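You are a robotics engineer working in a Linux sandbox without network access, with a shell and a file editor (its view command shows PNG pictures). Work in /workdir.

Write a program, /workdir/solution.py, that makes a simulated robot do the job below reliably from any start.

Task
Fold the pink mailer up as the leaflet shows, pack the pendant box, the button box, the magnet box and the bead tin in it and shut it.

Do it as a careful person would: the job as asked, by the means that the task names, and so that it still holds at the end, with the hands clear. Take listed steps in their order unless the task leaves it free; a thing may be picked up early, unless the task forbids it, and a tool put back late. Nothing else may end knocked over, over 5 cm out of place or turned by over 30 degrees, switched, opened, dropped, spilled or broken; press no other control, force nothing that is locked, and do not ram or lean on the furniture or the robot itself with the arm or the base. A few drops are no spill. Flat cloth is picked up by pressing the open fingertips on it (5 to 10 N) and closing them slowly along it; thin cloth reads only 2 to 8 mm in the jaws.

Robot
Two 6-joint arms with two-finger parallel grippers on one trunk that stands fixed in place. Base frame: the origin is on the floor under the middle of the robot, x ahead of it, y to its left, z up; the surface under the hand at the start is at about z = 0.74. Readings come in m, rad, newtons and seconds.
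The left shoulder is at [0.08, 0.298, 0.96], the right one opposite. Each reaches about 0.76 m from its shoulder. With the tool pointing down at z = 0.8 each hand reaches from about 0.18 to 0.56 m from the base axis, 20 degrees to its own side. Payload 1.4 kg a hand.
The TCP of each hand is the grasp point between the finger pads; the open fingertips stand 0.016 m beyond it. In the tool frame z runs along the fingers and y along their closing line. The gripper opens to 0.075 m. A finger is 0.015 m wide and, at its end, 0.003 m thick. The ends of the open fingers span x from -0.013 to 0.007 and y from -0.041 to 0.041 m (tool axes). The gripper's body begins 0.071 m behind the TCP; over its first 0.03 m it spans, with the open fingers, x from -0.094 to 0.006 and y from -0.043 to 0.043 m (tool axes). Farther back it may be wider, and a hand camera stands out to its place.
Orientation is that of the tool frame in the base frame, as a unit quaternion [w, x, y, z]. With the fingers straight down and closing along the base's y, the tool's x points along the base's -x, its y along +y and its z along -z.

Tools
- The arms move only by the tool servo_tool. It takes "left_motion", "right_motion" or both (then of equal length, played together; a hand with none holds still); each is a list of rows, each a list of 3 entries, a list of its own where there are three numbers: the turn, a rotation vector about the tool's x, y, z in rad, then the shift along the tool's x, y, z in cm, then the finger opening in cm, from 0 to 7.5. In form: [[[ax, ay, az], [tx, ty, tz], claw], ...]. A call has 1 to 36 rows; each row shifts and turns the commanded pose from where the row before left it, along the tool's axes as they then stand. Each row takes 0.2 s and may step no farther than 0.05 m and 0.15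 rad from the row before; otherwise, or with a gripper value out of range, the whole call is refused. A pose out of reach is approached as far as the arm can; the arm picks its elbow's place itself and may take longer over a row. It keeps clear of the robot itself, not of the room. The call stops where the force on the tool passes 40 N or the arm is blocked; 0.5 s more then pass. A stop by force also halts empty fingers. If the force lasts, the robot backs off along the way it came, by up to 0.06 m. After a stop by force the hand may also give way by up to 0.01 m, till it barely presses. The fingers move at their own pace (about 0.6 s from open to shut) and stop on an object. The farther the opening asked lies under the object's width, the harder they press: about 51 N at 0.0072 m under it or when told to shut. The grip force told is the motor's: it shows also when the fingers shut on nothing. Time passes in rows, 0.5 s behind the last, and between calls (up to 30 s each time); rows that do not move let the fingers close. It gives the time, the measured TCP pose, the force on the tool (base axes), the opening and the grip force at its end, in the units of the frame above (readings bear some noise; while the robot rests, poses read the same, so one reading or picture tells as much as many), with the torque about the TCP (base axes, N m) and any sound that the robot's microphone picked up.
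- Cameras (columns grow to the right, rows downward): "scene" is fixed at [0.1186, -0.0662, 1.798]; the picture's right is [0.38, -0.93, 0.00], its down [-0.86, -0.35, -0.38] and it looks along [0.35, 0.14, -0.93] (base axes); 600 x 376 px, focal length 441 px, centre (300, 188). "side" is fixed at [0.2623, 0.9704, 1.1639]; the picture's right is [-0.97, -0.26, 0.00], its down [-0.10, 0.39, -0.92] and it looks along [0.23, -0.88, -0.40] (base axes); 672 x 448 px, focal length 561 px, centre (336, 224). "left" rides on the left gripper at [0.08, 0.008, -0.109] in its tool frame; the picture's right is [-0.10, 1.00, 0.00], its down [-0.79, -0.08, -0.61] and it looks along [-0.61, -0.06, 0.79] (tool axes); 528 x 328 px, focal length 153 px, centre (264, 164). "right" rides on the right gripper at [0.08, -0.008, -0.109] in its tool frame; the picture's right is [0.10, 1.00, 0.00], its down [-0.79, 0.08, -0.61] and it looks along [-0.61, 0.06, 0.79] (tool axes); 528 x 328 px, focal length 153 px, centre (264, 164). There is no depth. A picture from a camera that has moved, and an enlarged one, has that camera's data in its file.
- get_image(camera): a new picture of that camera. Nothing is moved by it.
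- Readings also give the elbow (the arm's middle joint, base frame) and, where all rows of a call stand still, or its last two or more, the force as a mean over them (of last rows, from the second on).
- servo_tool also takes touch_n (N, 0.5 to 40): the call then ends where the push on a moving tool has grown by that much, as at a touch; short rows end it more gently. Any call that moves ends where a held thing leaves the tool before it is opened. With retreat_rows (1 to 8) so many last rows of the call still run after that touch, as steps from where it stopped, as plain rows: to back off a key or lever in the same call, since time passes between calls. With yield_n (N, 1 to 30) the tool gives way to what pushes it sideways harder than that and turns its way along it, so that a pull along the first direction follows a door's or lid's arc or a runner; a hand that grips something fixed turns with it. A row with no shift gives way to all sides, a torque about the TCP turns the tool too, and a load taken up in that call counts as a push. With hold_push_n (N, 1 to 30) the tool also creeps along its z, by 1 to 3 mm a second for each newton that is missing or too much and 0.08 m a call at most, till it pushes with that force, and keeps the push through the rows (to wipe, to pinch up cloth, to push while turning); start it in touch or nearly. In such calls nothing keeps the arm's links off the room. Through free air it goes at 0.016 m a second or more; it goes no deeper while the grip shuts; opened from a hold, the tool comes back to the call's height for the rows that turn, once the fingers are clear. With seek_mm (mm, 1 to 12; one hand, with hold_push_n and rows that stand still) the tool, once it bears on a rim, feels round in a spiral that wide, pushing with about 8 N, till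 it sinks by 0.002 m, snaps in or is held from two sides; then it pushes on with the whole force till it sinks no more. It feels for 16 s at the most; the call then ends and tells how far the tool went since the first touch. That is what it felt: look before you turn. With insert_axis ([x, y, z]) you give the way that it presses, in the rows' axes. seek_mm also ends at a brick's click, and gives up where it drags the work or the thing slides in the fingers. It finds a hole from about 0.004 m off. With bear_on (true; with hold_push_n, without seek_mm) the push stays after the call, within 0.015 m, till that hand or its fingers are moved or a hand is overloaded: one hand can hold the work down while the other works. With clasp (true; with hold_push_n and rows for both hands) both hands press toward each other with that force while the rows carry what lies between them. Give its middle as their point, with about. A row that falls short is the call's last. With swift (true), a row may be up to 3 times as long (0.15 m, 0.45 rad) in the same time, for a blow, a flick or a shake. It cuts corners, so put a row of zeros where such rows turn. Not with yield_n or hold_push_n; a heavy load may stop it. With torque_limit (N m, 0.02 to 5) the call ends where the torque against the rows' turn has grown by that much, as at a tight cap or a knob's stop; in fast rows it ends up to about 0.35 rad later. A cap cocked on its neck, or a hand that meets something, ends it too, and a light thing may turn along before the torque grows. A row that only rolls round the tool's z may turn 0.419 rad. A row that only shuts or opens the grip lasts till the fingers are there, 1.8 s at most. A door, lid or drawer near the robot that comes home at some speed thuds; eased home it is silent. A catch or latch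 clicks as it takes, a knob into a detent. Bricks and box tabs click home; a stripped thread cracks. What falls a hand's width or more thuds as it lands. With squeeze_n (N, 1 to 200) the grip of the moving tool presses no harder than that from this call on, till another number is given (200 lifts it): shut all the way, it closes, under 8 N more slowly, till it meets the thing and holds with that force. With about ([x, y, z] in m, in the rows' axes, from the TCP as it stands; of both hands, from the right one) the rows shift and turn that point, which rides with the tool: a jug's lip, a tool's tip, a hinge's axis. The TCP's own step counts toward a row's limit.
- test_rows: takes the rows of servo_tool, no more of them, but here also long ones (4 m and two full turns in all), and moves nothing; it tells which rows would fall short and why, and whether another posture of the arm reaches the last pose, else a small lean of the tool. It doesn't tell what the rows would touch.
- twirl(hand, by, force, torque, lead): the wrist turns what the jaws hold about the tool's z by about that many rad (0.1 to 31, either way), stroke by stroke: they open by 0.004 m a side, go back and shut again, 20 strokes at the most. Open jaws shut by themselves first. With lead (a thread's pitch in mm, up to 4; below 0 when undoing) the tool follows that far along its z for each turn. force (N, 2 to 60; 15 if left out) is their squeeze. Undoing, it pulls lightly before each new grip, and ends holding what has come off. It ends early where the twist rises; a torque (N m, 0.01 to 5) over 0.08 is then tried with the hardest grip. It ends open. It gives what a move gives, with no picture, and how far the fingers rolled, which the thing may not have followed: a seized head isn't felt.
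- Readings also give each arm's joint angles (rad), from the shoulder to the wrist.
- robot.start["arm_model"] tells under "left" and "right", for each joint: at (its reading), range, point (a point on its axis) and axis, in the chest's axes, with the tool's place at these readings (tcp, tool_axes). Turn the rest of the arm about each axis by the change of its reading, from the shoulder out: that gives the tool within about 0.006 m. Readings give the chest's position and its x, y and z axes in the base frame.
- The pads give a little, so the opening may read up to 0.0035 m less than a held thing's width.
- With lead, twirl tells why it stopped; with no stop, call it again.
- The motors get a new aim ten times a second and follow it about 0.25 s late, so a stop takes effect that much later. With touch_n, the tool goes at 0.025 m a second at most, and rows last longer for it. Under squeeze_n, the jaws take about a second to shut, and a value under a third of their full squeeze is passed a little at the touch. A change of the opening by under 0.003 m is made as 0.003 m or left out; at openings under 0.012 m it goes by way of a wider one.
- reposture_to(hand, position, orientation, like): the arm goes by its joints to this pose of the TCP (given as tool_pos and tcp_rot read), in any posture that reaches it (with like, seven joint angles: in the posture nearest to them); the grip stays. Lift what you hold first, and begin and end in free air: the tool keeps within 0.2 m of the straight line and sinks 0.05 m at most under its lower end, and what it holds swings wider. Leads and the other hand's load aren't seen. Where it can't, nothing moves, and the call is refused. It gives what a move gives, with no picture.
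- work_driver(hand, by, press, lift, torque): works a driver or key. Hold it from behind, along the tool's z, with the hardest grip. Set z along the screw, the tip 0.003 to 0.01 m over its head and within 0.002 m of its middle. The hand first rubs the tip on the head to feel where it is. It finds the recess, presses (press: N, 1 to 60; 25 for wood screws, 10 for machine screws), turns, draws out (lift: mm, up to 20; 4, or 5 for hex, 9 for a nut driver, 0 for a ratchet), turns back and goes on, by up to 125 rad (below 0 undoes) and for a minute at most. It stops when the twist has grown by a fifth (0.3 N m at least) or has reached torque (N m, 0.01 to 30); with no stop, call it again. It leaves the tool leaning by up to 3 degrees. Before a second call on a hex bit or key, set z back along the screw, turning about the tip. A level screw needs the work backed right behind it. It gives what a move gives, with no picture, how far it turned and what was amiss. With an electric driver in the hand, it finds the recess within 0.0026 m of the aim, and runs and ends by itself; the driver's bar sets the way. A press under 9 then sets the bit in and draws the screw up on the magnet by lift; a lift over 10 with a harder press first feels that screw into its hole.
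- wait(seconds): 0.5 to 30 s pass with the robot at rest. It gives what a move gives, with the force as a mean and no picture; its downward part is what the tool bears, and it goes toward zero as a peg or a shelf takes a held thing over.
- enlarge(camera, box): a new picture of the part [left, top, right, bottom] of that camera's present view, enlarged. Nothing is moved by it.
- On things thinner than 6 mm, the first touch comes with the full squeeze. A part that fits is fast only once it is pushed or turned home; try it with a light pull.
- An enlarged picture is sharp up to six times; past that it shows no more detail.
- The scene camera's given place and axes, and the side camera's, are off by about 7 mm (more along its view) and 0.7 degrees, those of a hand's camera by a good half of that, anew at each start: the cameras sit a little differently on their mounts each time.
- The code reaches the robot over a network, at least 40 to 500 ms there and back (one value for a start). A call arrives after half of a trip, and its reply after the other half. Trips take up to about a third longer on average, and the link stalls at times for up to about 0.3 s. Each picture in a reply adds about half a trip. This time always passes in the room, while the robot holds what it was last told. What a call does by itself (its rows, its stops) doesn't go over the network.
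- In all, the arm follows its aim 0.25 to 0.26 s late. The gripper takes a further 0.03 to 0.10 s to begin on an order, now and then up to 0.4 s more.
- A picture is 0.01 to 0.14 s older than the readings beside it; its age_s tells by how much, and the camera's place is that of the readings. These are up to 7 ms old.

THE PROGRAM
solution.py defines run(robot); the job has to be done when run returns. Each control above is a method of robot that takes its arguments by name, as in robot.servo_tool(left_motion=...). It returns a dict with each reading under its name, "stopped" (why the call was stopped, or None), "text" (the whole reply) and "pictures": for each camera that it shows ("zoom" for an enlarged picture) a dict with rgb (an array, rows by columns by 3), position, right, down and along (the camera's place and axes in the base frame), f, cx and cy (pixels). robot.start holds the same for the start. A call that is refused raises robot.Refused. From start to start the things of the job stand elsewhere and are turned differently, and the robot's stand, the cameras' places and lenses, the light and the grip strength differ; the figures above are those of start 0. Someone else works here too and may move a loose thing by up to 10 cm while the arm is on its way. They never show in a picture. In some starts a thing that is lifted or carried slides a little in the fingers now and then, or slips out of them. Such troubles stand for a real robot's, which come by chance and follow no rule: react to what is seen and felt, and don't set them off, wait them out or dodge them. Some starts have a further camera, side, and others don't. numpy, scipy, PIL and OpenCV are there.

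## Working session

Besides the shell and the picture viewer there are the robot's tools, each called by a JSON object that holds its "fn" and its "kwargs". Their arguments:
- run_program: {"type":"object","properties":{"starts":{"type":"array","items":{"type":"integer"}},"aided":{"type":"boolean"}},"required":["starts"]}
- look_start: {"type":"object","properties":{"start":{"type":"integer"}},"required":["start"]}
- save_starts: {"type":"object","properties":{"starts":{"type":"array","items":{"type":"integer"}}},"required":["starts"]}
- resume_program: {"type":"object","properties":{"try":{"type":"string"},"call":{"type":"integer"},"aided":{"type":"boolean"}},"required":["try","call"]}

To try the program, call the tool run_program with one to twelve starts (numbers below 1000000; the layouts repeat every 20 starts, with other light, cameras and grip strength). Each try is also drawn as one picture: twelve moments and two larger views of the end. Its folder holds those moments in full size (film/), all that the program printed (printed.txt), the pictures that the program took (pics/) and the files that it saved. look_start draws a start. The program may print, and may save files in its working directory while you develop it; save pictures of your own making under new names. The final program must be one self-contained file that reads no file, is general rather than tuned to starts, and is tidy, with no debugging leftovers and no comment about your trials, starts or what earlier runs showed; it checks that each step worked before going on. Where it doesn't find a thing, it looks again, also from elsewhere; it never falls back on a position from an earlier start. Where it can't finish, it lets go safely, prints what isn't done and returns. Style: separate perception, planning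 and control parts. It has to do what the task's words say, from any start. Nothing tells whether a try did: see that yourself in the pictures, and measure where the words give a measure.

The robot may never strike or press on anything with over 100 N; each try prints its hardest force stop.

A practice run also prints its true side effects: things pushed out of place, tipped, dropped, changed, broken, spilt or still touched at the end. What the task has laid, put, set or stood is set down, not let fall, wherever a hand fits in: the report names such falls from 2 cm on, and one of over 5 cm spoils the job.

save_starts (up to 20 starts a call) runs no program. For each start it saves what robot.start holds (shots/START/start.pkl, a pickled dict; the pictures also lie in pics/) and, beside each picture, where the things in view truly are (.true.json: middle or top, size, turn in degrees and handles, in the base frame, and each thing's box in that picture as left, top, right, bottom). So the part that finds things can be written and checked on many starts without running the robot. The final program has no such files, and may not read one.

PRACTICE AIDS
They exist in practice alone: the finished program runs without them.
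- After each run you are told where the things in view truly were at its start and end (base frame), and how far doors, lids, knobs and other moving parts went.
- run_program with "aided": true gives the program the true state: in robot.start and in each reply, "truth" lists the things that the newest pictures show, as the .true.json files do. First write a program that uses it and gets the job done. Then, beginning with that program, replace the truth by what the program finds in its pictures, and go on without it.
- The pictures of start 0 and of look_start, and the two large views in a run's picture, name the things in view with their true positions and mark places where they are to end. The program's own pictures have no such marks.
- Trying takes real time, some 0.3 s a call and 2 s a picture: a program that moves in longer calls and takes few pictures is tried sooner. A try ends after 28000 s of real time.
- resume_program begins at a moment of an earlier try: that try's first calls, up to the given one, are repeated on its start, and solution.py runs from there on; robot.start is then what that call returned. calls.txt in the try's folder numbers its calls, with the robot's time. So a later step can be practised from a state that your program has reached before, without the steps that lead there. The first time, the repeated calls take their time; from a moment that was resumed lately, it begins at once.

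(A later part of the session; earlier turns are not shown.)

```bash
cd /workdir; sed -n 840,1300p solution.py
```

```text
# Planning: where a hand has to be, for a mailer in a given state. Places and
# directions are written in the mailer's frame.
# ----------------------------------------------------------------------------

FRONTWARD = (0, -1, 0)


def offset(box, pose, by, w=None):
    return shifted(pose, box.direction(by), w)


def backed(pose, distance, w=None):
    """The pose drawn back along the fingers."""
    return shifted(pose, -distance * pose.R[:, 2], w)


def at_rest(box, hand):
    """Beside the mailer, where the hand's camera sees all of it."""
    return over_table(hand, max(box.origin[0] - 60, 320), 280, 185, 20, 15, 10)._replace(w=0.0)


def in_place(box, x):
    """The mailer square in front of the robot, with its lid away."""
    return Mailer((x, 0, TABLE), -90, box.folds)


def is_near(box, goal, shift, swing):
    return np.linalg.norm(box.origin - goal.origin) < shift and abs(wrap(box.yaw - goal.yaw)) < swing


def pinning(box, hand, x, y, lean, forward):
    """Shut fingers on the flat card, leaning toward the hand's own side."""
    return box.tool((x, y, BOARD), (-SIDE[hand] * tan(lean), tan(forward), -1), FRONTWARD)


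def on_handle(box, w=0.0, slope=0.0):
    """The left hand astride the creased inner wall, with the blank raised by slope about its right end."""
    raised = box.folded({"left inner": max(box.folds["left inner"], 30)})
    pose = raised.tool((-216, 24, BOARD / 2), (1, 0, 0), FRONTWARD, w, panel="left inner")
    return moved(nudge(np.r_[0, 0, 0, box.direction((0, slope, 0))], box.world((INNER_EDGE, 0, 0))), pose)


def on_edge(box, hand, a, w=0.0, outer=0.0):
    """A hand astride an inner wall that is folded by a. The farther off the blank, the more it comes from the front."""
    s, bent = SIDE[hand], box.folded(dict(zip(side_panels(hand), (outer, 0, a))))
    return bent.tool((s * 216, -8, BOARD / 2), (-s, np.interp(box.origin[0], (320, 445), (0, 0.25)), 0), FRONTWARD, w, panel=hand + " inner")


def on_ear(box, wall, angle, bend, w=0.0, lower=None):
    """The right hand astride an ear that is bent against its wall. lower: the gap to the finger beneath."""
    side, skew, y = (1, 15, 88) if wall == "back" else (-1, 28, 98)
    ear = f"right {wall} ear"
    tip = (101, side * y, BOARD / 2 + (0 if lower is None else w / 2 - lower))
    return box.folded({wall: angle, ear: bend}).tool(tip, (-cos(skew), -side * sin(skew), 0), FRONTWARD, w, panel=ear)


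def behind_back_wall(box, a):
    """The right hand's shut fingers behind the lid, and from 130 degrees on behind the wall itself."""
    r = np.interp(a, (100, 118, 132), (198, 150, 66))
    gap = max(4.5, 27 * cos(a) + 6 * sin(a))
    tip = (np.interp(a, (70, 100), (30, -10)), FRONT + r * cos(a) + gap * sin(a), max(BOARD / 2 + r * sin(a) - gap * cos(a), 10))
    return box.tool(tip, (np.interp(a, (100, 135), (-1, -0.6)), np.interp(a, (90, 125, 145), (0.25, -0.35, -0.25)), -0.7), FRONTWARD)


def height_over_wall(box, wall, a, point):
    """How far a point lies outside the middle of a wall that is folded by a."""
    return BOARD / 2 - apply(np.linalg.inv(box.folded({wall: a}).panel_frames()[wall]), point)[2]


def against_wing(box, hand, a, way):
    """Shut fingers against a flat wing, with the back wall at a: behind it (way 1) or in front of it (way -1)."""
    s, gap = SIDE[hand], 8 if way > 0 else -5
    return box.tool((s * 112, FRONT + 134 * cos(a) + gap * sin(a), 134 * sin(a) - gap * cos(a)), (-s, 0.15, -0.6), -UP)


def before_front_wall(box, a, tilt=30.0):
    """The right hand's shut fingers against the front wall: its edge rides up their flank, then their tip pushes."""
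    if a < 90 - tilt:
        y, z = -FRONT - WALL * cos(a) + 22 * sin(tilt) - 8 * cos(tilt), WALL * sin(a) - 22 * cos(tilt) - 8 * sin(tilt)
    else:
        r = np.interp(a, (70, 100), (56, 65))
        y, z = -FRONT - r * cos(a) - 4.5 * sin(a), BOARD / 2 + r * sin(a) - 4.5 * cos(a)
    return box.tool((-45, y, max(z, 8)), (-0.25, tan(tilt), -1), (1, 0, 0))


def on_front_wall(box, hand, w=0.0, a=88.0, x=62.0, lean=30.0):
    """A hand astride the upright front wall."""
    s = SIDE[hand]
    return box.folded({"front": a}).tool((s * x, -RIM + 34, BOARD / 2), (-s * sin(lean), cos(lean), 0), (s, 0, 0), w, panel="front")


def ear_point(box, hand, wall, a, gap, height):
    """A point just outside an ear that is folded by a, in the mailer's frame."""
    ear = f"{hand} {wall} ear"
    flat = (SIDE[hand] * (EAR_FOLD + 35), (FRONT + height) * (1 if wall == "back" else -1), BOARD / 2 - gap)
    return box.local(apply(box.folded({ear: a}).panel_frames()[ear], flat))


def under_wing(box, hand, a, gap=6.0):
    """Shut fingers that come in from the side, below the lid's wing, to start a back ear."""
    s, swing, pitch = SIDE[hand], np.interp(a, (0, 50, 100), (0, 12, 35)), np.interp(box.folds[hand + " inner"], (36, 52), (46, 51))
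    return box.tool(ear_point(box, hand, "back", a, gap, 14), (-s * cos(swing), sin(swing), -tan(pitch)), (-s * sin(swing), -cos(swing), 0))


def outside_ear(box, hand, wall, a, gap=0.0):
    """Shut fingers that come from above and push an ear round. They rise as they go, which lifts its corner over the slot."""
    s = SIDE[hand]
    if wall == "back":
        lean, forward, height = 33, np.interp(a, (60, 90, 120, 140, 165), (20, 16, 16, 20, 27)), np.interp(a, (60, 110), (12, 17))
    else:
        lean, forward, height = 38, np.interp(a, (0, 140), (14, -2)), np.interp(a, (30, 110), (14, 28))
    tip = ear_point(box, hand, wall, a, gap + np.interp(a, (0, 90, 150), (5, 7, 5)), height)
    return box.tool(tip, (-s * tan(lean), tan(forward), -1), (s, 0, 0))


def with_side(box, hand, outer, fold):
    """The mailer with an outer wall raised, and the two folds above it bent by fold in all."""
    top = np.interp(fold, (35, 100, 180), (0, 25, 90))
    return box.folded({hand + " outer": outer, hand + " top": top, hand + " inner": fold - top})


def on_inner(box, hand, outer, fold, w=0.0):
    """A hand astride the free edge of an inner wall."""
    s = SIDE[hand]
    return with_side(box, hand, outer, fold).tool((s * 216, -12, BOARD / 2), (-s, 0.36, 0), FRONTWARD, w, panel=hand + " inner")


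def scooping(box, hand, outer):
    """An open hand with one fingertip on the outer wall. The other finger turns the inner wall over."""
    s = SIDE[hand]
    lean, forward, w, y = (np.interp(outer, (45, 90), values) for values in ((58, 27), (10, 27), (62, 67), (-10, 4)))
    tip = (s * (SIDE_FOLD + 56 * cos(outer) + 3 * sin(outer)), y, BOARD / 2 + 56 * sin(outer) - 3 * cos(outer))
    return box.tool(tip, (-s * tan(lean), tan(forward) / cos(lean), -1), FRONTWARD, w, -s)


def squeezing(box, hand, fold):
    """One finger on the upright outer wall, the other on the inner wall as that comes down."""
    s, lean = SIDE[hand], np.interp(fold, (90, 110, 180), (25, 22, 0))
    flat = (s * (INNER_FOLD + 54), 9, -np.interp(fold, (90, 160), (2.5, 0)))
    tip = box.local(apply(with_side(box, hand, 90, fold).panel_frames()[hand + " inner"], flat))
    return box.tool(tip, (-s * tan(lean), tan(29), -1), FRONTWARD, (SIDE_FOLD + 2 - s * tip[0]) / cos(lean), s)


def on_side_wall(box, hand, w=0.0, y=-8.0, forward=26.0, z=38.0):
    """A hand astride a finished side wall."""
    return box.tool((SIDE[hand] * EAR_FOLD, y, z), (0, tan(forward), -1), FRONTWARD, w)


def over_side_wall(box, hand, w, z, roll=0.0):
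    """A hand astride a rolled side wall, leaning so that its palm can bear on the top. roll turns the fingertips outward."""
    s = SIDE[hand]
    return moved(nudge(np.r_[0, 0, 0, box.direction((0, -s * roll, 0))], box.world((s * EAR_FOLD, 0, 81))), on_side_wall(box, hand, w, 13, 32, z))


def on_tuck(box, hand, w=0.0):
    """A hand astride a corner of the tuck flap."""
    s, lean = SIDE[hand], max(72 - box.folds["back"] - box.folds["lid"] - box.folds["tuck"], 0)
    tip, pointing, camera = (s * 40, TUCK_FOLD + 42, BOARD / 2), (-s * cos(20), -sin(20) * cos(lean), -sin(20) * sin(lean)), (0, -cos(lean), -sin(lean))
    return box.tool(tip, pointing, camera, w, panel="tuck")


def round_wing(box, hand, a, behind=0.0):
    """One finger behind the lid, the other on a wing that is folded by a."""
    s, reach, gap = SIDE[hand], 46, np.interp(a, (0, 90, 160), (4.5, 2.5, 1.5))
    out, ahead = reach * cos(a) + gap * sin(a), BOARD / 2 + reach * sin(a) - gap * cos(a)
    return box.tool((s * (WING_FOLD + out), 184, ahead - behind), (-s, -0.45, 0), (0, -1, 0), max(ahead + 1, 0), s, panel="lid")


def on_rim(box, hand):
    """Shut fingers on top of a side wall, clear of the lid and its wings."""
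    s = SIDE[hand]
    return box.tool((s * 78.5, -18, 81), (-s * tan(33), tan(15), -1), FRONTWARD)


def over_ridge(box, hand, tilt, gap=0.0):
    """One finger on the tuck flap and the other behind the lid."""
    s, frames = SIDE[hand], box.panel_frames()
    front = box.local(apply(frames["tuck"], (s * 25, TUCK_FOLD + 46, -1 - gap)))
    to_lid = np.linalg.inv(frames["lid"]) @ box.frame()
    w = -(apply(to_lid, front)[2] + 1 + gap) / (to_lid[2, :3] @ vec(0, cos(tilt), sin(tilt)))
    return box.tool(front, (-s * tan(32), sin(tilt), -cos(tilt)), (s, 0, 0), np.clip(w, 40, 74), s)


def on_lid(box, hand, lid, back=34.0):
    """The rear finger on the lid, which is folded by so much, this far from the tuck's fold."""
    s, tilt, w = SIDE[hand], np.interp(lid, (62, 70, 90), (27, 12, -8)), np.interp(lid, (62, 70), (56, 74))
    tip = box.local(apply(with_lid(box, lid, 90).panel_frames()["lid"], (s * 25, TUCK_FOLD - back, -1)))
    return box.tool(tip, (-s * tan(32), sin(tilt), -cos(tilt)), (s, 0, 0), w, -s)


def with_lid(box, lid, tuck):
    return box.folded({"back": 89, "lid": lid, "tuck": tuck})


# ---- the things to pack. These places are in the base frame.

LEAN = 26.0  # with which the wedge of the fingers fits between the front wall and the lid
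HOVER = 50.0
LOOKOUTS = ((230, 500, 200, 0, 0, 30), (260, 110, 150, 25, 0, 70), (420, 460, 170, 0, 10, 0))
CLOSE_LOOKOUTS = ((470, 390, 170, 0, 10, 0), (540, 360, 150, 0, 28, 0), (350, 360, 170, 0, 0, 0), (430, 260, 190, 0, 10, 0))


def over_table(hand, x, y, z, lean, forward, roll):
    """An open hand, y to its own side and z over the table, that leans to that side and has its camera rolled to it."""
    s = SIDE[hand]
    return Pose(vec(x, -s * y, TABLE + z), axes((tan(forward), s * tan(lean), -1), (-cos(roll), -s * sin(roll), 0)), 75.0)


def peering_in(box):
    """The right hand before the upright lid, where its camera sees the mailer's floor between the open fingers."""
    return over_table("right", box.origin[0] - 50, 85 - box.origin[1], 150, -8, 3, 70)


def on_item(xy, heading, lean, z=TABLE + 3.5, w=75.0):
    """A hand that points down and toward the heading, with its fingertips either side of an item."""
    ahead = vec(cos(heading), sin(heading), 0)
    R = axes(ahead * sin(lean) - UP * cos(lean), -ahead)
    return Pose(vec(*xy, z) - R @ FINGERTIP, R, w)


def bearing(hand, xy):
    return np.degrees(np.arctan2(*(xy - shoulder(hand)[:2])[::-1]))


def touches(box, hand, pose, margin=8.0):
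    """Whether a hand that comes down to this pose would meet the mailer's raised panels."""
    edges = outline_points(box.panel_frames())
    edges = edges[edges[:, 2] > TABLE + 10]
    points = (np.concatenate([edges - z * UP for z in range(0, 100, 20)]) - pose.p) @ pose.R
    hulls = [ConvexHull(piece).equations for piece in gripper_solids(hand, pose.w)]
    return any(((points @ hull[:, :3].T + hull[:, 3]).max(1) < margin).any() for hull in hulls)


def grasps(hand, item, others, leans):
    """The ways to take an item, as heading, lean and width, the handiest first."""
    outward, ways = bearing(hand, item.xy), []
    for k in range(12 if item.name == "bead tin" else 4):
        heading = wrap(outward + 30 * k if item.name == "bead tin" else item.yaw + 90 * k)
        width = ITEMS[item.name][1 - k % 2]
        for lean in leans:
            pose = on_item(item.xy, heading, lean)
            leeway = min(joints_for(hand, shifted(pose, z * UP))[1] for z in (0, HOVER))
            gap = min([np.linalg.norm(fingertip(pose, finger)[:2] - other.xy) for finger in (1, -1) for other in others] + [50])
            if leeway > 3:
                cost = abs(wrap(heading - outward)) / 45 + (width - 44) / 16 + abs(lean - LEAN) / 15 + max(13 - leeway, 0) / 5 + (50 - gap) / 4
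                ways.append((cost, heading, lean, width))
    return [way[1:] for way in sorted(ways)]


def into_box(box, hand, level, depth):
    """The way of a hand from beside the mailer to just over the stack. Its fingertips are depth above the item's underside."""
    s, top = SIDE[hand], BOARD + level * ITEM_HEIGHT
    places = ((s * 175, -25, 28), (s * 150, -25, WALL + 26), (0, -20, WALL + 26), (0, 0, WALL + 20), (0, 0, max(top + 10, 30)))
    return [on_item(box.world(place)[:2], box.yaw + 90, LEAN, TABLE + place[2] + depth, 0) for place in places]


def slide_stages(start, goal, count):
    """The flat blank on its way, turning about its hub."""
    stages = []
    for share in np.linspace(0, 1, count):
        yaw = start.yaw + share * wrap(goal.yaw - start.yaw)
        hub = start.world(HUB) + share * (goal.world(HUB) - start.world(HUB))
        stages.append(Mailer(hub - turn(yaw * UP) @ HUB, yaw, start.folds))
    return stages


def next_stroke(box, goal):
    """As far toward the goal as the hands can turn the blank at one go."""
    swing = wrap(goal.yaw - box.yaw)
    yaw = box.yaw + swing / np.ceil(abs(swing) / 50 + 1e-6)
    return Mailer(goal.world(HUB) - turn(yaw * UP) @ HUB, yaw, box.folds)


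def finger_spot(hand, stages, edge):
    """The point of the blank by which a hand best drags it through these stages."""
    grid = np.stack(np.meshgrid(np.arange(-230, 231, 10.0), np.arange(-120, 291, 10.0)), -1).reshape(-1, 2)
    spots = vec(*[(*p, BOARD) for p in grid if any(cv2.pointPolygonTest(panel.outline.astype(np.float32), tuple(p), True) > 11 for panel in PANELS.values())])
    places = np.array([stage.world(spots) for stage in stages])
    ideal = np.array([(min(stage.world(HUB)[0], 400), stage.world(HUB)[1] - 150 * SIDE[hand]) for stage in stages])
    awkward = np.linalg.norm(places[..., :2] - ideal[:, None], axis=-1) + 4 * np.maximum(max(edge + 30, 280) - places[..., 0], 0)
    return spots[awkward.max(0).argmin()]


def clearance(table, box, goal):
    """For each cell of the map, its distance from where the mailer passes or the hands work on it."""
    used = (np.abs(table.y) < 315).astype(np.uint8)
    for _ in range(4):
        for stage in slide_stages(box, next_stroke(box, goal), 12):
            for corners in stage.corners():
                cv2.fillPoly(used, [np.transpose(table.cells(corners[:, :2])[::-1]).astype(np.int32)], 1)
        box = stage
    return ndimage.distance_transform_edt(used == 0) * table.cell


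def parking_spot(table, clear, hand, others):
    """A bare place at the hand's side, in easy reach and out of the mailer's way, and if possible in the scene camera's view."""
    def distance(xy):
        return np.linalg.norm(table.places - xy, axis=-1)

    def depth_in(region):
        return ndimage.distance_transform_edt(region) * table.cell

    bare = ~table.taken | np.any([distance(spot) < 50 for spot in table.spots], 0)
    room = [depth_in(bare) - 50, clear - 60, 125 - np.abs(distance(shoulder(hand)[:2]) - 380)]
    room += [distance(other.xy) - 105 for other in others]
    cost = np.hypot(table.x - 440, 1.5 * (table.y + 380 * SIDE[hand])) + 3 * np.maximum(50 - depth_in(table.shown), 0)
    return table.places[np.unravel_index((cost + 10 * np.maximum(-np.min(room, 0), 0)).argmin(), cost.shape)]


# ----------------------------------------------------------------------------
# Control
# ----------------------------------------------------------------------------

ROW_TIME, ROW_SHIFT, ROW_TURN, CALL_ROWS = 0.2, 48.0, 8.3, 36
ITEM_SQUEEZE, FULL_SQUEEZE = 25, 200


def as_rows(way):
    return [[np.radians(turn_between(a.R, b.R)).tolist(), (a.R.T @ (b.p - a.p) / 10).tolist(), float(np.clip(b.w / 10, 0, 7.5))]
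            for a, b in zip(way, way[1:])]


class Arms:
    """Moves the hands through poses. These are true poses, as far as the arms' errors are known."""

    def __init__(self, robot):
        self.robot, self.reading, self.heard = robot, robot.start, ""
        self.errors = {hand: np.zeros(9) for hand in HANDS}
        self.told = {hand: self.as_read(hand) for hand in HANDS}

    def call(self, name, **arguments):
        try:
            reply = getattr(self.robot, name)(**arguments)
        except self.robot.Refused as refusal:
            raise Failure("the robot refused a call: %s" % refusal)
        if "left_tool_pos" in reply:
            self.reading = reply
        self.heard += " ".join(re.findall(r"heard: .*", reply["text"]))
        for hand in re.findall(r"stopped \((left|right) hand\).*now the measured one", reply["text"]):  # a hand at rest is stopped too
            self.reset(hand)
        return reply

    def reset(self, hand):
        """Takes the measured pose for the commanded one, as the robot does after a stop."""
        self.told[hand] = self.as_read(hand)._replace(w=self.told[hand].w)

    def as_read(self, hand):
        w, x, y, z = self.reading[hand + "_tcp_rot"]
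        return Pose(1000 * vec(*self.reading[hand + "_tool_pos"]), Rotation.from_quat([x, y, z, w]).as_matrix(),
                    1000 * self.reading[hand + "_grip_width"])

    def to_true(self, hand, pose):
        return moved(misreading(hand, joints_for(hand, pose)[0], self.errors[hand]), pose)

    def to_told(self, hand, pose):
        errors = self.errors[hand]
        q = joints_for(hand, shifted(pose, -errors[:3]))[0] - errors[3:]
        return within_joints(hand, moved(np.linalg.inv(misreading(hand, q, errors)), pose))

    def pose(self, hand):
        return self.to_true(hand, self.as_read(hand))

    def aim(self, hand):
        return self.to_true(hand, self.told[hand])

    def tip(self, hand, finger=0):
        return fingertip(self.pose(hand), finger)

    def force(self, hand):
        return vec(*self.reading[hand + "_contact_force"])

    def lag(self, hand):
        """From where the fingertip is to where it was told to be."""
        return fingertip(self.aim(hand)) - self.tip(hand)

    def wait(self, seconds):
        self.call("wait", seconds=seconds)

    def move(self, ways, speed=200.0, spin=40.0, carrying=False, may_stop=False, **options):
        """Takes each hand through its list of poses, in step. Gives the reason of a stop, which fails unless it may stop.

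        The robot stops when a thing leaves the fingers. Unless they are carrying it, the move then goes on."""
        count = max(map(len, ways.values()))
        ahead = [{hand: self.to_told(hand, way[min(i, len(way) - 1)]) for hand, way in ways.items()} for i in range(count)]
        for _ in range(30):
            rows = [{hand: self.told[hand] for hand in ways}]
            for goal in ahead:
                legs = {hand: (rows[-1][hand], goal[hand]) for hand in ways}
                count = max(max(np.linalg.norm(b.p - a.p) / min(speed * ROW_TIME, ROW_SHIFT),
                                np.linalg.norm(turn_between(a.R, b.R)) / min(spin * ROW_TIME, ROW_TURN)) for a, b in legs.values())
                count = max(1, int(np.ceil(count - 1e-3)))
                rows += [{hand: between(a, b, (k + 1) / count) for hand, (a, b) in legs.items()} for k in range(count)]
            stopped, last = self.play(rows[:CALL_ROWS + 1], options)
            ahead = rows[last + (not stopped):]
            if not ahead or stopped and (carrying or "left the tool" not in stopped):
                break
        if stopped and not may_stop:
            raise Failure("a move was stopped: " + stopped)
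        return stopped

    def play(self, rows, options):
        """One call. Gives the reason of a stop, and the last row that was begun."""
        ways = {hand: [row[hand] for row in rows] for hand in rows[0]}
        reply = self.call("servo_tool", **{hand + "_motion": as_rows(way) for hand, way in ways.items()}, **options)
        short = re.search(r"hand out of reach.*", reply["text"])
        stopped = reply["stopped"] or (short and short.group(0))
        row = re.search(r"row (\d+)", stopped or "")
        last = min(int(row.group(1)), len(rows) - 1) if row else len(rows) - 1
        for hand in set(HANDS) - set(ways) if reply["stopped"] else ():  # a stop also resets the command of a hand at rest
            self.reset(hand)
        for hand, way in ways.items():
            a, b, now = way[last - 1], way[last], self.as_read(hand)
            step = b.p - a.p
            if "now the measured one" in (stopped or "") or hand + " hand out of reach" in reply["text"]:
                self.told[hand] = now._replace(w=b.w)
            elif stopped and step @ step > 1e-6:
                self.told[hand] = b._replace(p=a.p + step * ((now.p - a.p) @ step) / (step @ step))
            else:
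                self.told[hand] = b
        return stopped, last

    def can_go(self, hand, *poses):
        """Whether the arm would get through these poses, by the robot's own test."""
        way = [self.told[hand]] + [self.to_told(hand, pose) for pose in poses]
        way = way[:1] + [between(a, b, share) for a, b in zip(way, way[1:]) for share in (0.25, 0.5, 0.75, 1)]
        return "fall short" not in self.call("test_rows", **{hand + "_motion": as_rows(way)})["text"]

    def go(self, hand, *poses, **options):
        return self.move({hand: list(poses)}, **options)

    def shift(self, hand, by, w=None, **options):
        return self.go(hand, shifted(self.aim(hand), by, w), **options)

    def settle(self, hand, pose, finger=0, rounds=2, limit=12.0, **options):
        """Adds to the command what the arm gives under its load, so that the fingertip gets to the pose."""
        for _ in range(rounds):
            miss = fingertip(pose, finger) - self.tip(hand, finger)
            if np.linalg.norm(miss) < 1.5:
                break
            self.shift(hand, miss * min(1.0, limit / np.linalg.norm(miss)), speed=60, **options)


FOLDING_PLACE, PACKING_PLACE = 430.0, 415.0  # how far ahead the mailer is held once its walls stand


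class Moves:
    """The moves that several steps share. Places and directions are given in the mailer's frame."""

    def __init__(self, robot):
        self.arms = Arms(robot)
        self.eyes = Eyes(self.arms)
        self.box = self.table = self.clear = None
        self.items, self.packed, self.doubts = {}, 0, []
        self.locked = []  # the panels of the finished side walls
        self.busy = set()  # the hands that hold or press the mailer
        self.holder = self.held = self.held_at = None  # the hand that keeps it in place, its pose, and where it grips

    def exerting(self, hand, pose, force, finger=0):
        return loaded(hand, pose, self.box.direction(force), finger)

    def step_aside(self, poses):
```

```bash
cd /workdir; sed -n 1300,1700p solution.py
```

```text
    def step_aside(self, poses):
        """Takes hands to poses in free air. One that is stopped, or whose command has gone astray, goes again alone and more slowly."""
        stopped = poses and self.arms.move({hand: [pose] for hand, pose in poses.items()}, may_stop=True)
        for hand, pose in poses.items():
            astray = np.linalg.norm(self.arms.lag(hand)) > 10
            if astray:
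                self.arms.reset(hand)
            if stopped or astray:
                self.arms.go(hand, pose, speed=100, spin=20, may_stop=True)

    def look(self, *doubtful):
        """Takes the free hands aside and looks at the mailer. If it doesn't show, both hands let go and look from elsewhere."""
        for lookout in (None, None) + LOOKOUTS:
            free = [hand for hand in HANDS if hand not in self.busy]
            self.step_aside({hand: over_table(hand, *lookout) if lookout else at_rest(self.box, hand) for hand in free})
            box = self.eyes.follow(self.box, doubtful, self.locked, free)
            if box:
                self.box = box
                self.held_at = self.holder and box.local(self.arms.tip(self.holder))
                return
            self.withdraw(*self.busy)
        raise Failure("lost sight of the mailer")

    def achieve(self, panel, good, enough, step, *arguments):
        """Repeats a step till the cameras show its fold at a good angle. At the last try, enough will do."""
        for _ in range(3):
            if self.box.folds[panel] >= good:
                return
            self.attempt(step, *arguments)
            self.look(panel)
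        if self.box.folds[panel] < enough:
            raise Failure("the %s stays at %.0f degrees" % (panel, self.box.folds[panel]))

    def attempt(self, step, *arguments):
        """Tells whether a step went through. If not, both hands draw back."""
        try:
            step(*arguments)
            return True
        except Failure as failure:
            print("Drawing back:", failure)
            self.withdraw(*HANDS)
            return False

    def withdraw(self, *hands):
        """Opens the fingers and draws them back along their own way, whatever they touch.

        The hand that holds goes last. A hand that the other arm kept from leaving goes once more."""
        arms, goals = self.arms, {}
        for hand in sorted(hands, key=lambda hand: (hand == self.holder, hand in self.busy)):
            pose = arms.pose(hand)
            w = max(pose.w, 36) if hand in self.busy else pose.w
            goals[hand] = shifted(backed(pose, 75, w), 50 * UP)
            for goal in (backed(pose, 2, w), backed(pose, 70, w), goals[hand]):
                arms.go(hand, goal, speed=100, may_stop=True)
            self.release(hand)
        for hand, goal in goals.items():
            if np.linalg.norm(arms.pose(hand).p - goal.p) > 40:
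                arms.go(hand, goal, speed=100, may_stop=True)

    def release(self, hand):
        self.busy.discard(hand)
        if hand == self.holder:
            self.holder = None

    def pin(self, hand, x, y, lean, forward=0, force=(0, 0, -24), above=80):
        """Presses the card to the table with shut fingers."""
        pose = pinning(self.box, hand, x, y, lean, forward)
        self.arms.go(hand, shifted(pose, above * UP), shifted(pose, 12 * UP))
        self.arms.go(hand, pose, self.exerting(hand, pose, force), speed=60)

    def grip(self, hand, pose, w=44.0, depth=50.0):
        """Comes in along the open fingers and shuts them on the card."""
        self.arms.go(hand, shifted(backed(pose, depth + 5, w), 40 * UP), backed(pose, depth, w), backed(pose, 0, w))
        self.busy.add(hand)
        self.arms.go(hand, pose, squeeze_n=FULL_SQUEEZE)
        self.check_grip(hand)

    def check_grip(self, hand):
        if not 0.5 < self.arms.as_read(hand).w < 13:
            raise Failure("the %s hand has no hold of the card" % hand)

    def let_go(self, hand, w=36.0, depth=45.0):
        pose = self.arms.pose(hand)
        self.arms.go(hand, backed(pose, 0, w))
        self.arms.go(hand, backed(pose, depth, w), shifted(backed(pose, depth + 5, w), 45 * UP))
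        self.release(hand)

    def lift_off(self, *hands, height=110):
        poses = {hand: self.arms.pose(hand)._replace(w=self.arms.aim(hand).w) for hand in hands}
        self.arms.move({hand: [shifted(pose, 3 * UP), shifted(pose, height * UP)] for hand, pose in poses.items()})
        self.busy -= set(hands)

    def hold(self, hand, x=FOLDING_PLACE):
        """Holds the mailer in place by a finished side wall, or else by the front wall."""
        def grasp(box):
            return on_side_wall(box, hand, 0, 12, 46) if hand + " outer" in self.locked else on_front_wall(box, hand)

        if self.holder != hand:
            self.grip(hand, grasp(self.box))
            if self.holder:
                self.let_go(self.holder)
            self.holder, self.held_at = hand, None
        goal = in_place(self.box, x)
        if not is_near(self.box, goal, 12, 3):
            self.arms.go(hand, grasp(goal), speed=100)
            self.box, self.held_at = goal, None
        if self.held_at is None:
            self.held = self.arms.aim(hand)
            self.look()

    def track(self):
        """The mailer goes with the hand that holds it."""
        self.box.origin[:2] += (self.arms.tip(self.holder) - self.box.world(self.held_at))[:2]

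    def against_hold(self, hand, poses, forces, finger=0, **options):
        """Takes a hand through poses in which it exerts these forces, while the other hand bears them."""
        forces = np.broadcast_to(forces, (len(poses), 3))
        self.arms.move({hand: [self.exerting(hand, pose, force, finger) for pose, force in zip(poses, forces)],
                        self.holder: [self.exerting(self.holder, self.held, -force) for force in forces]}, **options)

    def slide(self, goal, press=6.0):
        """Drags the flat blank to a new place with a fingertip of each hand."""
        arms, start = self.arms, self.box
        steps = 2 + int(max(abs(wrap(goal.yaw - start.yaw)) / 12, np.linalg.norm(goal.origin - start.origin) / 45))
        stages = slide_stages(start, goal, steps)
        spots = {hand: finger_spot(hand, stages, self.table.front) for hand in HANDS}
        ways = {hand: [Pose(stage.world(spots[hand]), axes((0.1, 0.33 * s, -1), (-1, 0, 0)), 0.0) for stage in stages]
                for hand, s in SIDE.items()}
        ways = {hand: [shifted(pose, -pose.R @ FINGERTIP) for pose in way] for hand, way in ways.items()}
        arms.move({hand: [shifted(way[0], 100 * UP), shifted(way[0], 12 * UP)] for hand, way in ways.items()})
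        bias = {hand: 0 * UP for hand in HANDS}
        for _ in range(4):
            arms.move({hand: [loaded(hand, shifted(way[0], bias[hand]), -press / 2 * UP)] for hand, way in ways.items()}, speed=50)
            bias = {hand: bias[hand] - (2.5 if arms.force(hand)[2] < 3 else 0) * UP for hand in HANDS}
            if min(arms.force(hand)[2] for hand in HANDS) >= 3:
                break
        bias = {hand: bias[hand] - 1.5 * UP for hand in HANDS}
        for k in list(range(1, steps)) + [steps - 1] * 2:
            misses = {hand: (fingertip(way[k]) - arms.tip(hand)) * (1, 1, 0) for hand, way in ways.items()}
            if k == steps - 1 and max(map(np.linalg.norm, misses.values())) < 4:
                break
            poses = {}
            for hand, way in ways.items():
                bias[hand] = bias[hand] + np.clip((arms.force(hand)[2] - press - 2) / 3.5, -2, 2) * UP
                poses[hand] = [loaded(hand, shifted(way[k], bias[hand] + 2 * UP), press * (0.7 * unit(way[k].p - way[k - 1].p) - UP))]
            arms.move(poses, speed=100)
            for hand, way in ways.items():
                bias[hand] = bias[hand] + np.clip(0.7 * (fingertip(way[k]) - arms.tip(hand)), -10, 10) * (1, 1, 0)
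            self.box = stages[k]
        self.box = stages[-1]
        self.lift_off(*HANDS)


class Packing(Moves):
    """Finds the items, puts them aside and stacks them in the mailer."""

    def look_for(self, *names):
        """Looks over the table till all of these have been seen, and gives those that weren't.

        The scene camera looks first, with the arms out of its way. Then the hands look from close by."""
        missing = {name: self.items[name].xy if name in self.items else self.box.origin[:2] for name in names}
        for lookout in LOOKOUTS + CLOSE_LOOKOUTS:
            self.step_aside({hand: over_table(hand, *lookout) for hand in HANDS})
            for camera in HANDS if lookout in CLOSE_LOOKOUTS else ("scene",):
                table, items = self.eyes.scan_table(self.box, missing, camera)
                self.table = self.table or table
                self.items.update(items)
                missing = {name: place for name, place in missing.items() if name not in items}
                if not missing:
                    return []
        return list(missing)

    def find_items(self, *names):
        missing = self.look_for(*names)
        if missing and self.look_for(*missing):
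            raise Failure("could not find the " + " or the ".join(missing))

    def others(self, name):
        return [item for item in self.items.values() if item.name != name]

    def reach_for(self, hand, item, leans):
        """Brings the open hand over an item. Gives the grasp, or None if there is none."""
        for heading, lean, width in grasps(hand, item, self.others(item.name), leans):
            pose = on_item(item.xy, heading, lean)
            way = [shifted(pose, z * UP) for z in (HOVER + 60, HOVER)]
            if not touches(self.box, hand, pose) and self.arms.can_go(hand, *way, pose, shifted(pose, (-24, 0, -2))):
                self.arms.go(hand, *way)
                return heading, lean, width
        return None

    def drag_nearer(self, hand, item):
        """Pulls an item that no grasp reaches toward the middle of the hand's range, with a fingertip on its top."""
        arms, s = self.arms, SIDE[hand]
        outward = turn(bearing(hand, item.xy) * UP)
        pull = 60 * unit(vec(430, -330 * s, 0) - (*item.xy, 0))
        for lean in (20, 0, 35, 50):
            R = outward @ axes((sin(lean), 0, -cos(lean)), (0, -s, 0))
            pose = Pose(vec(*item.xy, TABLE + ITEM_HEIGHT) + pull / 8 - R @ FINGERTIP, R, 0.0)
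            way = [shifted(pose, 90 * UP), shifted(pose, 10 * UP)]
            if not touches(self.box, hand, pose, 3) and arms.can_go(hand, *way, pose, shifted(pose, pull)):
                arms.go(hand, *way)
                arms.go(hand, loaded(hand, pose, -5 * UP), loaded(hand, shifted(pose, pull), pull / 30 - 5 * UP), speed=50, may_stop=True)
                self.lift_off(hand)
                return
        raise Failure("the %s lies out of reach" % item.name)

    def pick(self, name, leans):
        """Takes an item. Gives the hand and the grasp, or None if it needs other leans."""
        arms, stayed = self.arms, False
        for _ in range(8):
            item = self.items[name]
            hand = "left" if item.xy[1] > 0 else "right"
            grasp = self.reach_for(hand, item, leans)
            if not grasp and len(leans) == 1:
                return None
            if grasp:
                # In the arm's shade the hand's camera may miss an item that has twice been seen here.
                seen = self.eyes.identify([name], item.xy, 24, hand, least=0.65) or stayed and item
                if seen:
                    self.items[name] = seen
                    heading, lean, width = grasp
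                    swing = 0 if name == "bead tin" else wrap(seen.yaw - item.yaw, 90 if name == "magnet box" else 180)
                    if abs(swing) > 12 or np.linalg.norm(seen.xy - item.xy) > 14:
                        continue
                    if self.close_on(hand, on_item(seen.xy, heading + swing, lean), width):
                        return hand, heading + swing, lean, width
                arms.shift(hand, 80 * UP)
            else:
                self.drag_nearer(hand, item)
            self.find_items(name)
            stayed = np.linalg.norm(self.items[name].xy - item.xy) < 8
        raise Failure("could not take hold of the " + name)

    def close_on(self, hand, pose, width):
        arms = self.arms
        if not arms.go(hand, shifted(pose, 22 * UP), may_stop=True):
            arms.settle(hand, shifted(pose, 22 * UP))
            arms.shift(hand, -22 * UP, touch_n=10, may_stop=True)
        if arms.tip(hand)[2] < TABLE + 10:
            arms.shift(hand, 0 * UP, w=0, squeeze_n=ITEM_SQUEEZE, may_stop=True)
            if self.holds(hand, width):
                return True
        arms.shift(hand, 0 * UP, w=75, may_stop=True)
        arms.shift(hand, HOVER * UP)
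        return False

    def holds(self, hand, width):
        return -5 < self.arms.as_read(hand).w - width < 3

    def bring(self, hand, width, *poses, **options):
        """Carries the item through these poses. Tells whether it is still in the fingers."""
        stopped = self.arms.go(hand, *poses, carrying=True, may_stop=True, **options)
        return self.holds(hand, width) and "left the tool" not in (stopped or "")

    def set_down(self, hand, width, z):
        """Lowers the held item till it bears, the fingertips no lower than z, and lets go."""
        arms = self.arms
        done = self.bring(hand, width, shifted(arms.aim(hand), (z - arms.tip(hand)[2]) * UP), speed=20, touch_n=5)
        arms.go(hand, arms.pose(hand)._replace(w=min(width + 12, 75)))
        return done

    def park(self, name):
        """Sets an item down at the side, where it is out of the way and easy to take."""
        arms = self.arms
        for _ in range(4):
            hand, heading, lean, width = self.pick(name, (LEAN, 32, 38, 13, 0, -7))
            item, z = self.items[name], arms.tip(hand)[2]
            spot = parking_spot(self.table, self.clear, hand, self.others(name))
            swing = wrap(bearing(hand, spot) - bearing(hand, item.xy))
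            for swing in (swing, 0, -heading):
                way = [on_item(xy, heading + a, lean, z + up, 0) for xy, a, up in ((item.xy, 0, 28), (spot, swing, 28), (spot, swing, 8))]
                if arms.can_go(hand, *way):
                    break
            done = self.bring(hand, width, *way, speed=150) and self.set_down(hand, width, z - 3)
            arms.shift(hand, 100 * UP)
            if done:
                self.items[name] = item._replace(xy=spot, yaw=item.yaw + swing)
                return
            self.find_items(name)
        raise Failure("could not put the %s aside" % name)

    def stow(self, name, level):
        """Takes an item to the stack in the middle of the mailer. Tells whether it was set down there."""
        arms, box, done = self.arms, self.box, False
        grasp = self.pick(name, (LEAN,))
        if not grasp:
            self.park(name)
            return False
        hand, _, _, width = grasp
        depth = arms.tip(hand)[2] - TABLE
        way = into_box(box, hand, level, depth)
        if self.bring(hand, width, shifted(arms.aim(hand), 28 * UP), *way[:-1], speed=150):
            arms.settle(hand, way[-2], carrying=True, may_stop=True)
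            if self.holds(hand, width) and self.bring(hand, width, shifted(arms.aim(hand), way[-1].p - way[-2].p), speed=80):
                done = self.set_down(hand, width, TABLE + BOARD + depth - 3)
        arms.shift(hand, max(TABLE + WALL + 30 - arms.tip(hand)[2], 0) * UP, speed=120)
        if abs(box.local(arms.tip(hand))[0]) < 175:
            arms.go(hand, *[shifted(pose, 10 * UP, arms.aim(hand).w) for pose in way[2:0:-1]])
        return done

    def shows_in_mailer(self, name, level, reach):
        """Whether the scene camera, or else the right hand's, shows the item at its level of the stack."""
        middle, top = self.box.origin[:2], TABLE + BOARD + (level + 1) * ITEM_HEIGHT
        aside = {hand: over_table(hand, *LOOKOUTS[0]) for hand in HANDS}
        self.step_aside(aside)
        shown = self.eyes.identify([name], middle, reach, "scene", top)
        if not shown:
            self.step_aside({"right": peering_in(self.box)})
            shown = self.eyes.identify([name], middle, reach, "right", top, least=0.65)
            self.step_aside(aside)
        return bool(shown)

    def pack(self):
        """Stacks the items in the mailer. One that gets lost on the way is looked for on the table first."""
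        for level, name in list(enumerate(ITEMS))[self.packed:]:
            self.find_items(name)
            for _ in range(6):
                if self.stow(name, level) and self.shows_in_mailer(name, level, 24):
                    break
                if self.look_for(name):
                    if not self.shows_in_mailer(name, level, 60):
                        self.doubts.append("the %s is neither on the table nor to be seen in the mailer" % name)
                    break
            else:
                raise Failure("could not pack the " + name)
            del self.items[name]
            self.packed += 1


BACK_PLACE, FRONT_PLACE = 345.0, 445.0  # how far ahead the blank lies while that wall is raised


class Folding(Packing):
    """Steps 1 to 5 of the leaflet."""

    def pin_base(self, hand):
        self.pin(hand, *((20, 22, 16, 0) if hand == "right" else (-15, -12, 18, 20)), (-4 * SIDE[hand], 0, -26))

    def lift_edge(self, hand, push=8.0, w=50.0):
        """Lifts a flat inner wall by the friction of one finger's pad against its edge, till it stays off the table."""
        arms, s, radius, edge = self.arms, SIDE[hand], 77.5, INNER_EDGE - 4
        finger, y = -s, -22 * s
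        if hand == "left":
            self.place_blank()
        else:
            self.bring_to(FRONT_PLACE)
        self.pin_base(OTHER[hand])

        def at(out, up, inward=0.0, upward=0.0, lean=10.0):
            pose = self.box.tool((s * out, y, up), (-s * tan(lean), 0, -1), FRONTWARD, w, finger)
            return self.exerting(hand, pose, (-s * inward, 0, upward), finger)

        def lifted(a):
            along, across = np.interp(a, (0, 15, 35, 45, 60), (push, 14, 14, 8, 3)), 1.8 * min(1, a / 20)
            r = np.interp(a, (38, 55), (radius, 73))
            return at(edge - radius + r * cos(a), table + r * sin(a),
                      along * cos(a) + across * sin(a), across * cos(a) - along * sin(a), np.interp(a, (0, 25, 36, 55), (10, 2, 2, 20)))

        arms.go(hand, at(INNER_EDGE + 10, 100), at(INNER_EDGE + 10, 10))
        table = 0.0
        for _ in range(4):
            arms.go(hand, at(INNER_EDGE + 9, table), at(INNER_EDGE + 9, table, 0, -7), speed=50)
            table += (arms.force(hand)[2] - 8) / 3
            if arms.force(hand)[2] > 5:
                break
        arms.go(hand, at(INNER_EDGE + 7, table, 2, -2), at(edge, table, 3, -3), at(edge, table, push, -4), speed=50)
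        arms.go(hand, at(edge, table, push, -2), *[lifted(a) for a in (2, 5, 10, 20, 30)], speed=70)
        arms.go(hand, *[lifted(a) for a in (37, 42, 47, 52, 57)], speed=40)
        arms.wait(2)
        arms.go(hand, at(235, 65, lean=22), at(255, 75, lean=22), at(260, 130, lean=20))
        self.lift_off(OTHER[hand])
        self.box.folds[hand + " inner"] = 20

    def turn_edge(self, hand):
        """Pinches the inner wall and turns it up. The push along it keeps the next fold from bending instead."""
        arms, box, s = self.arms, self.box, SIDE[hand]
        outer, top, inner = (box.folds[name] for name in side_panels(hand)[:3])
        ready = on_edge(box, hand, max(top + inner, 30 - outer), 44, outer)
        aside = offset(box, ready, (s * 45, 0, 0))
        arms.go(hand, shifted(aside, 70 * UP), aside)
        arms.settle(hand, aside)
        arms.shift(hand, ready.p - aside.p, speed=60)
        self.busy.add(hand)
        arms.go(hand, ready._replace(w=0.0), squeeze_n=FULL_SQUEEZE)
        self.check_grip(hand)
        self.pin_base(OTHER[hand])
        arms.go(hand, *[self.exerting(hand, on_edge(box, hand, a), -12 * vec(s * cos(a), 0, sin(a))) for a in (32, 45, 60, 73)], speed=70)
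        arms.wait(2)
        arms.go(hand, on_edge(box, hand, 60), on_edge(box, hand, 45), speed=100)
        self.let_go(hand, depth=35)
        self.lift_off(OTHER[hand])
        box.folds.update(zip(side_panels(hand), (0, 0, 38)))

    def crease_side(self, hand):
        inner = hand + " inner"
        if self.box.folds[inner] < 30:
            self.achieve(inner, 11, 7, self.lift_edge, hand)
            self.box.folds[inner] = min(self.box.folds[inner], 25)  # some of what shows may lie in the next folds
            self.achieve(inner, 30, 24, self.turn_edge, hand)

    def carry(self, x):
```

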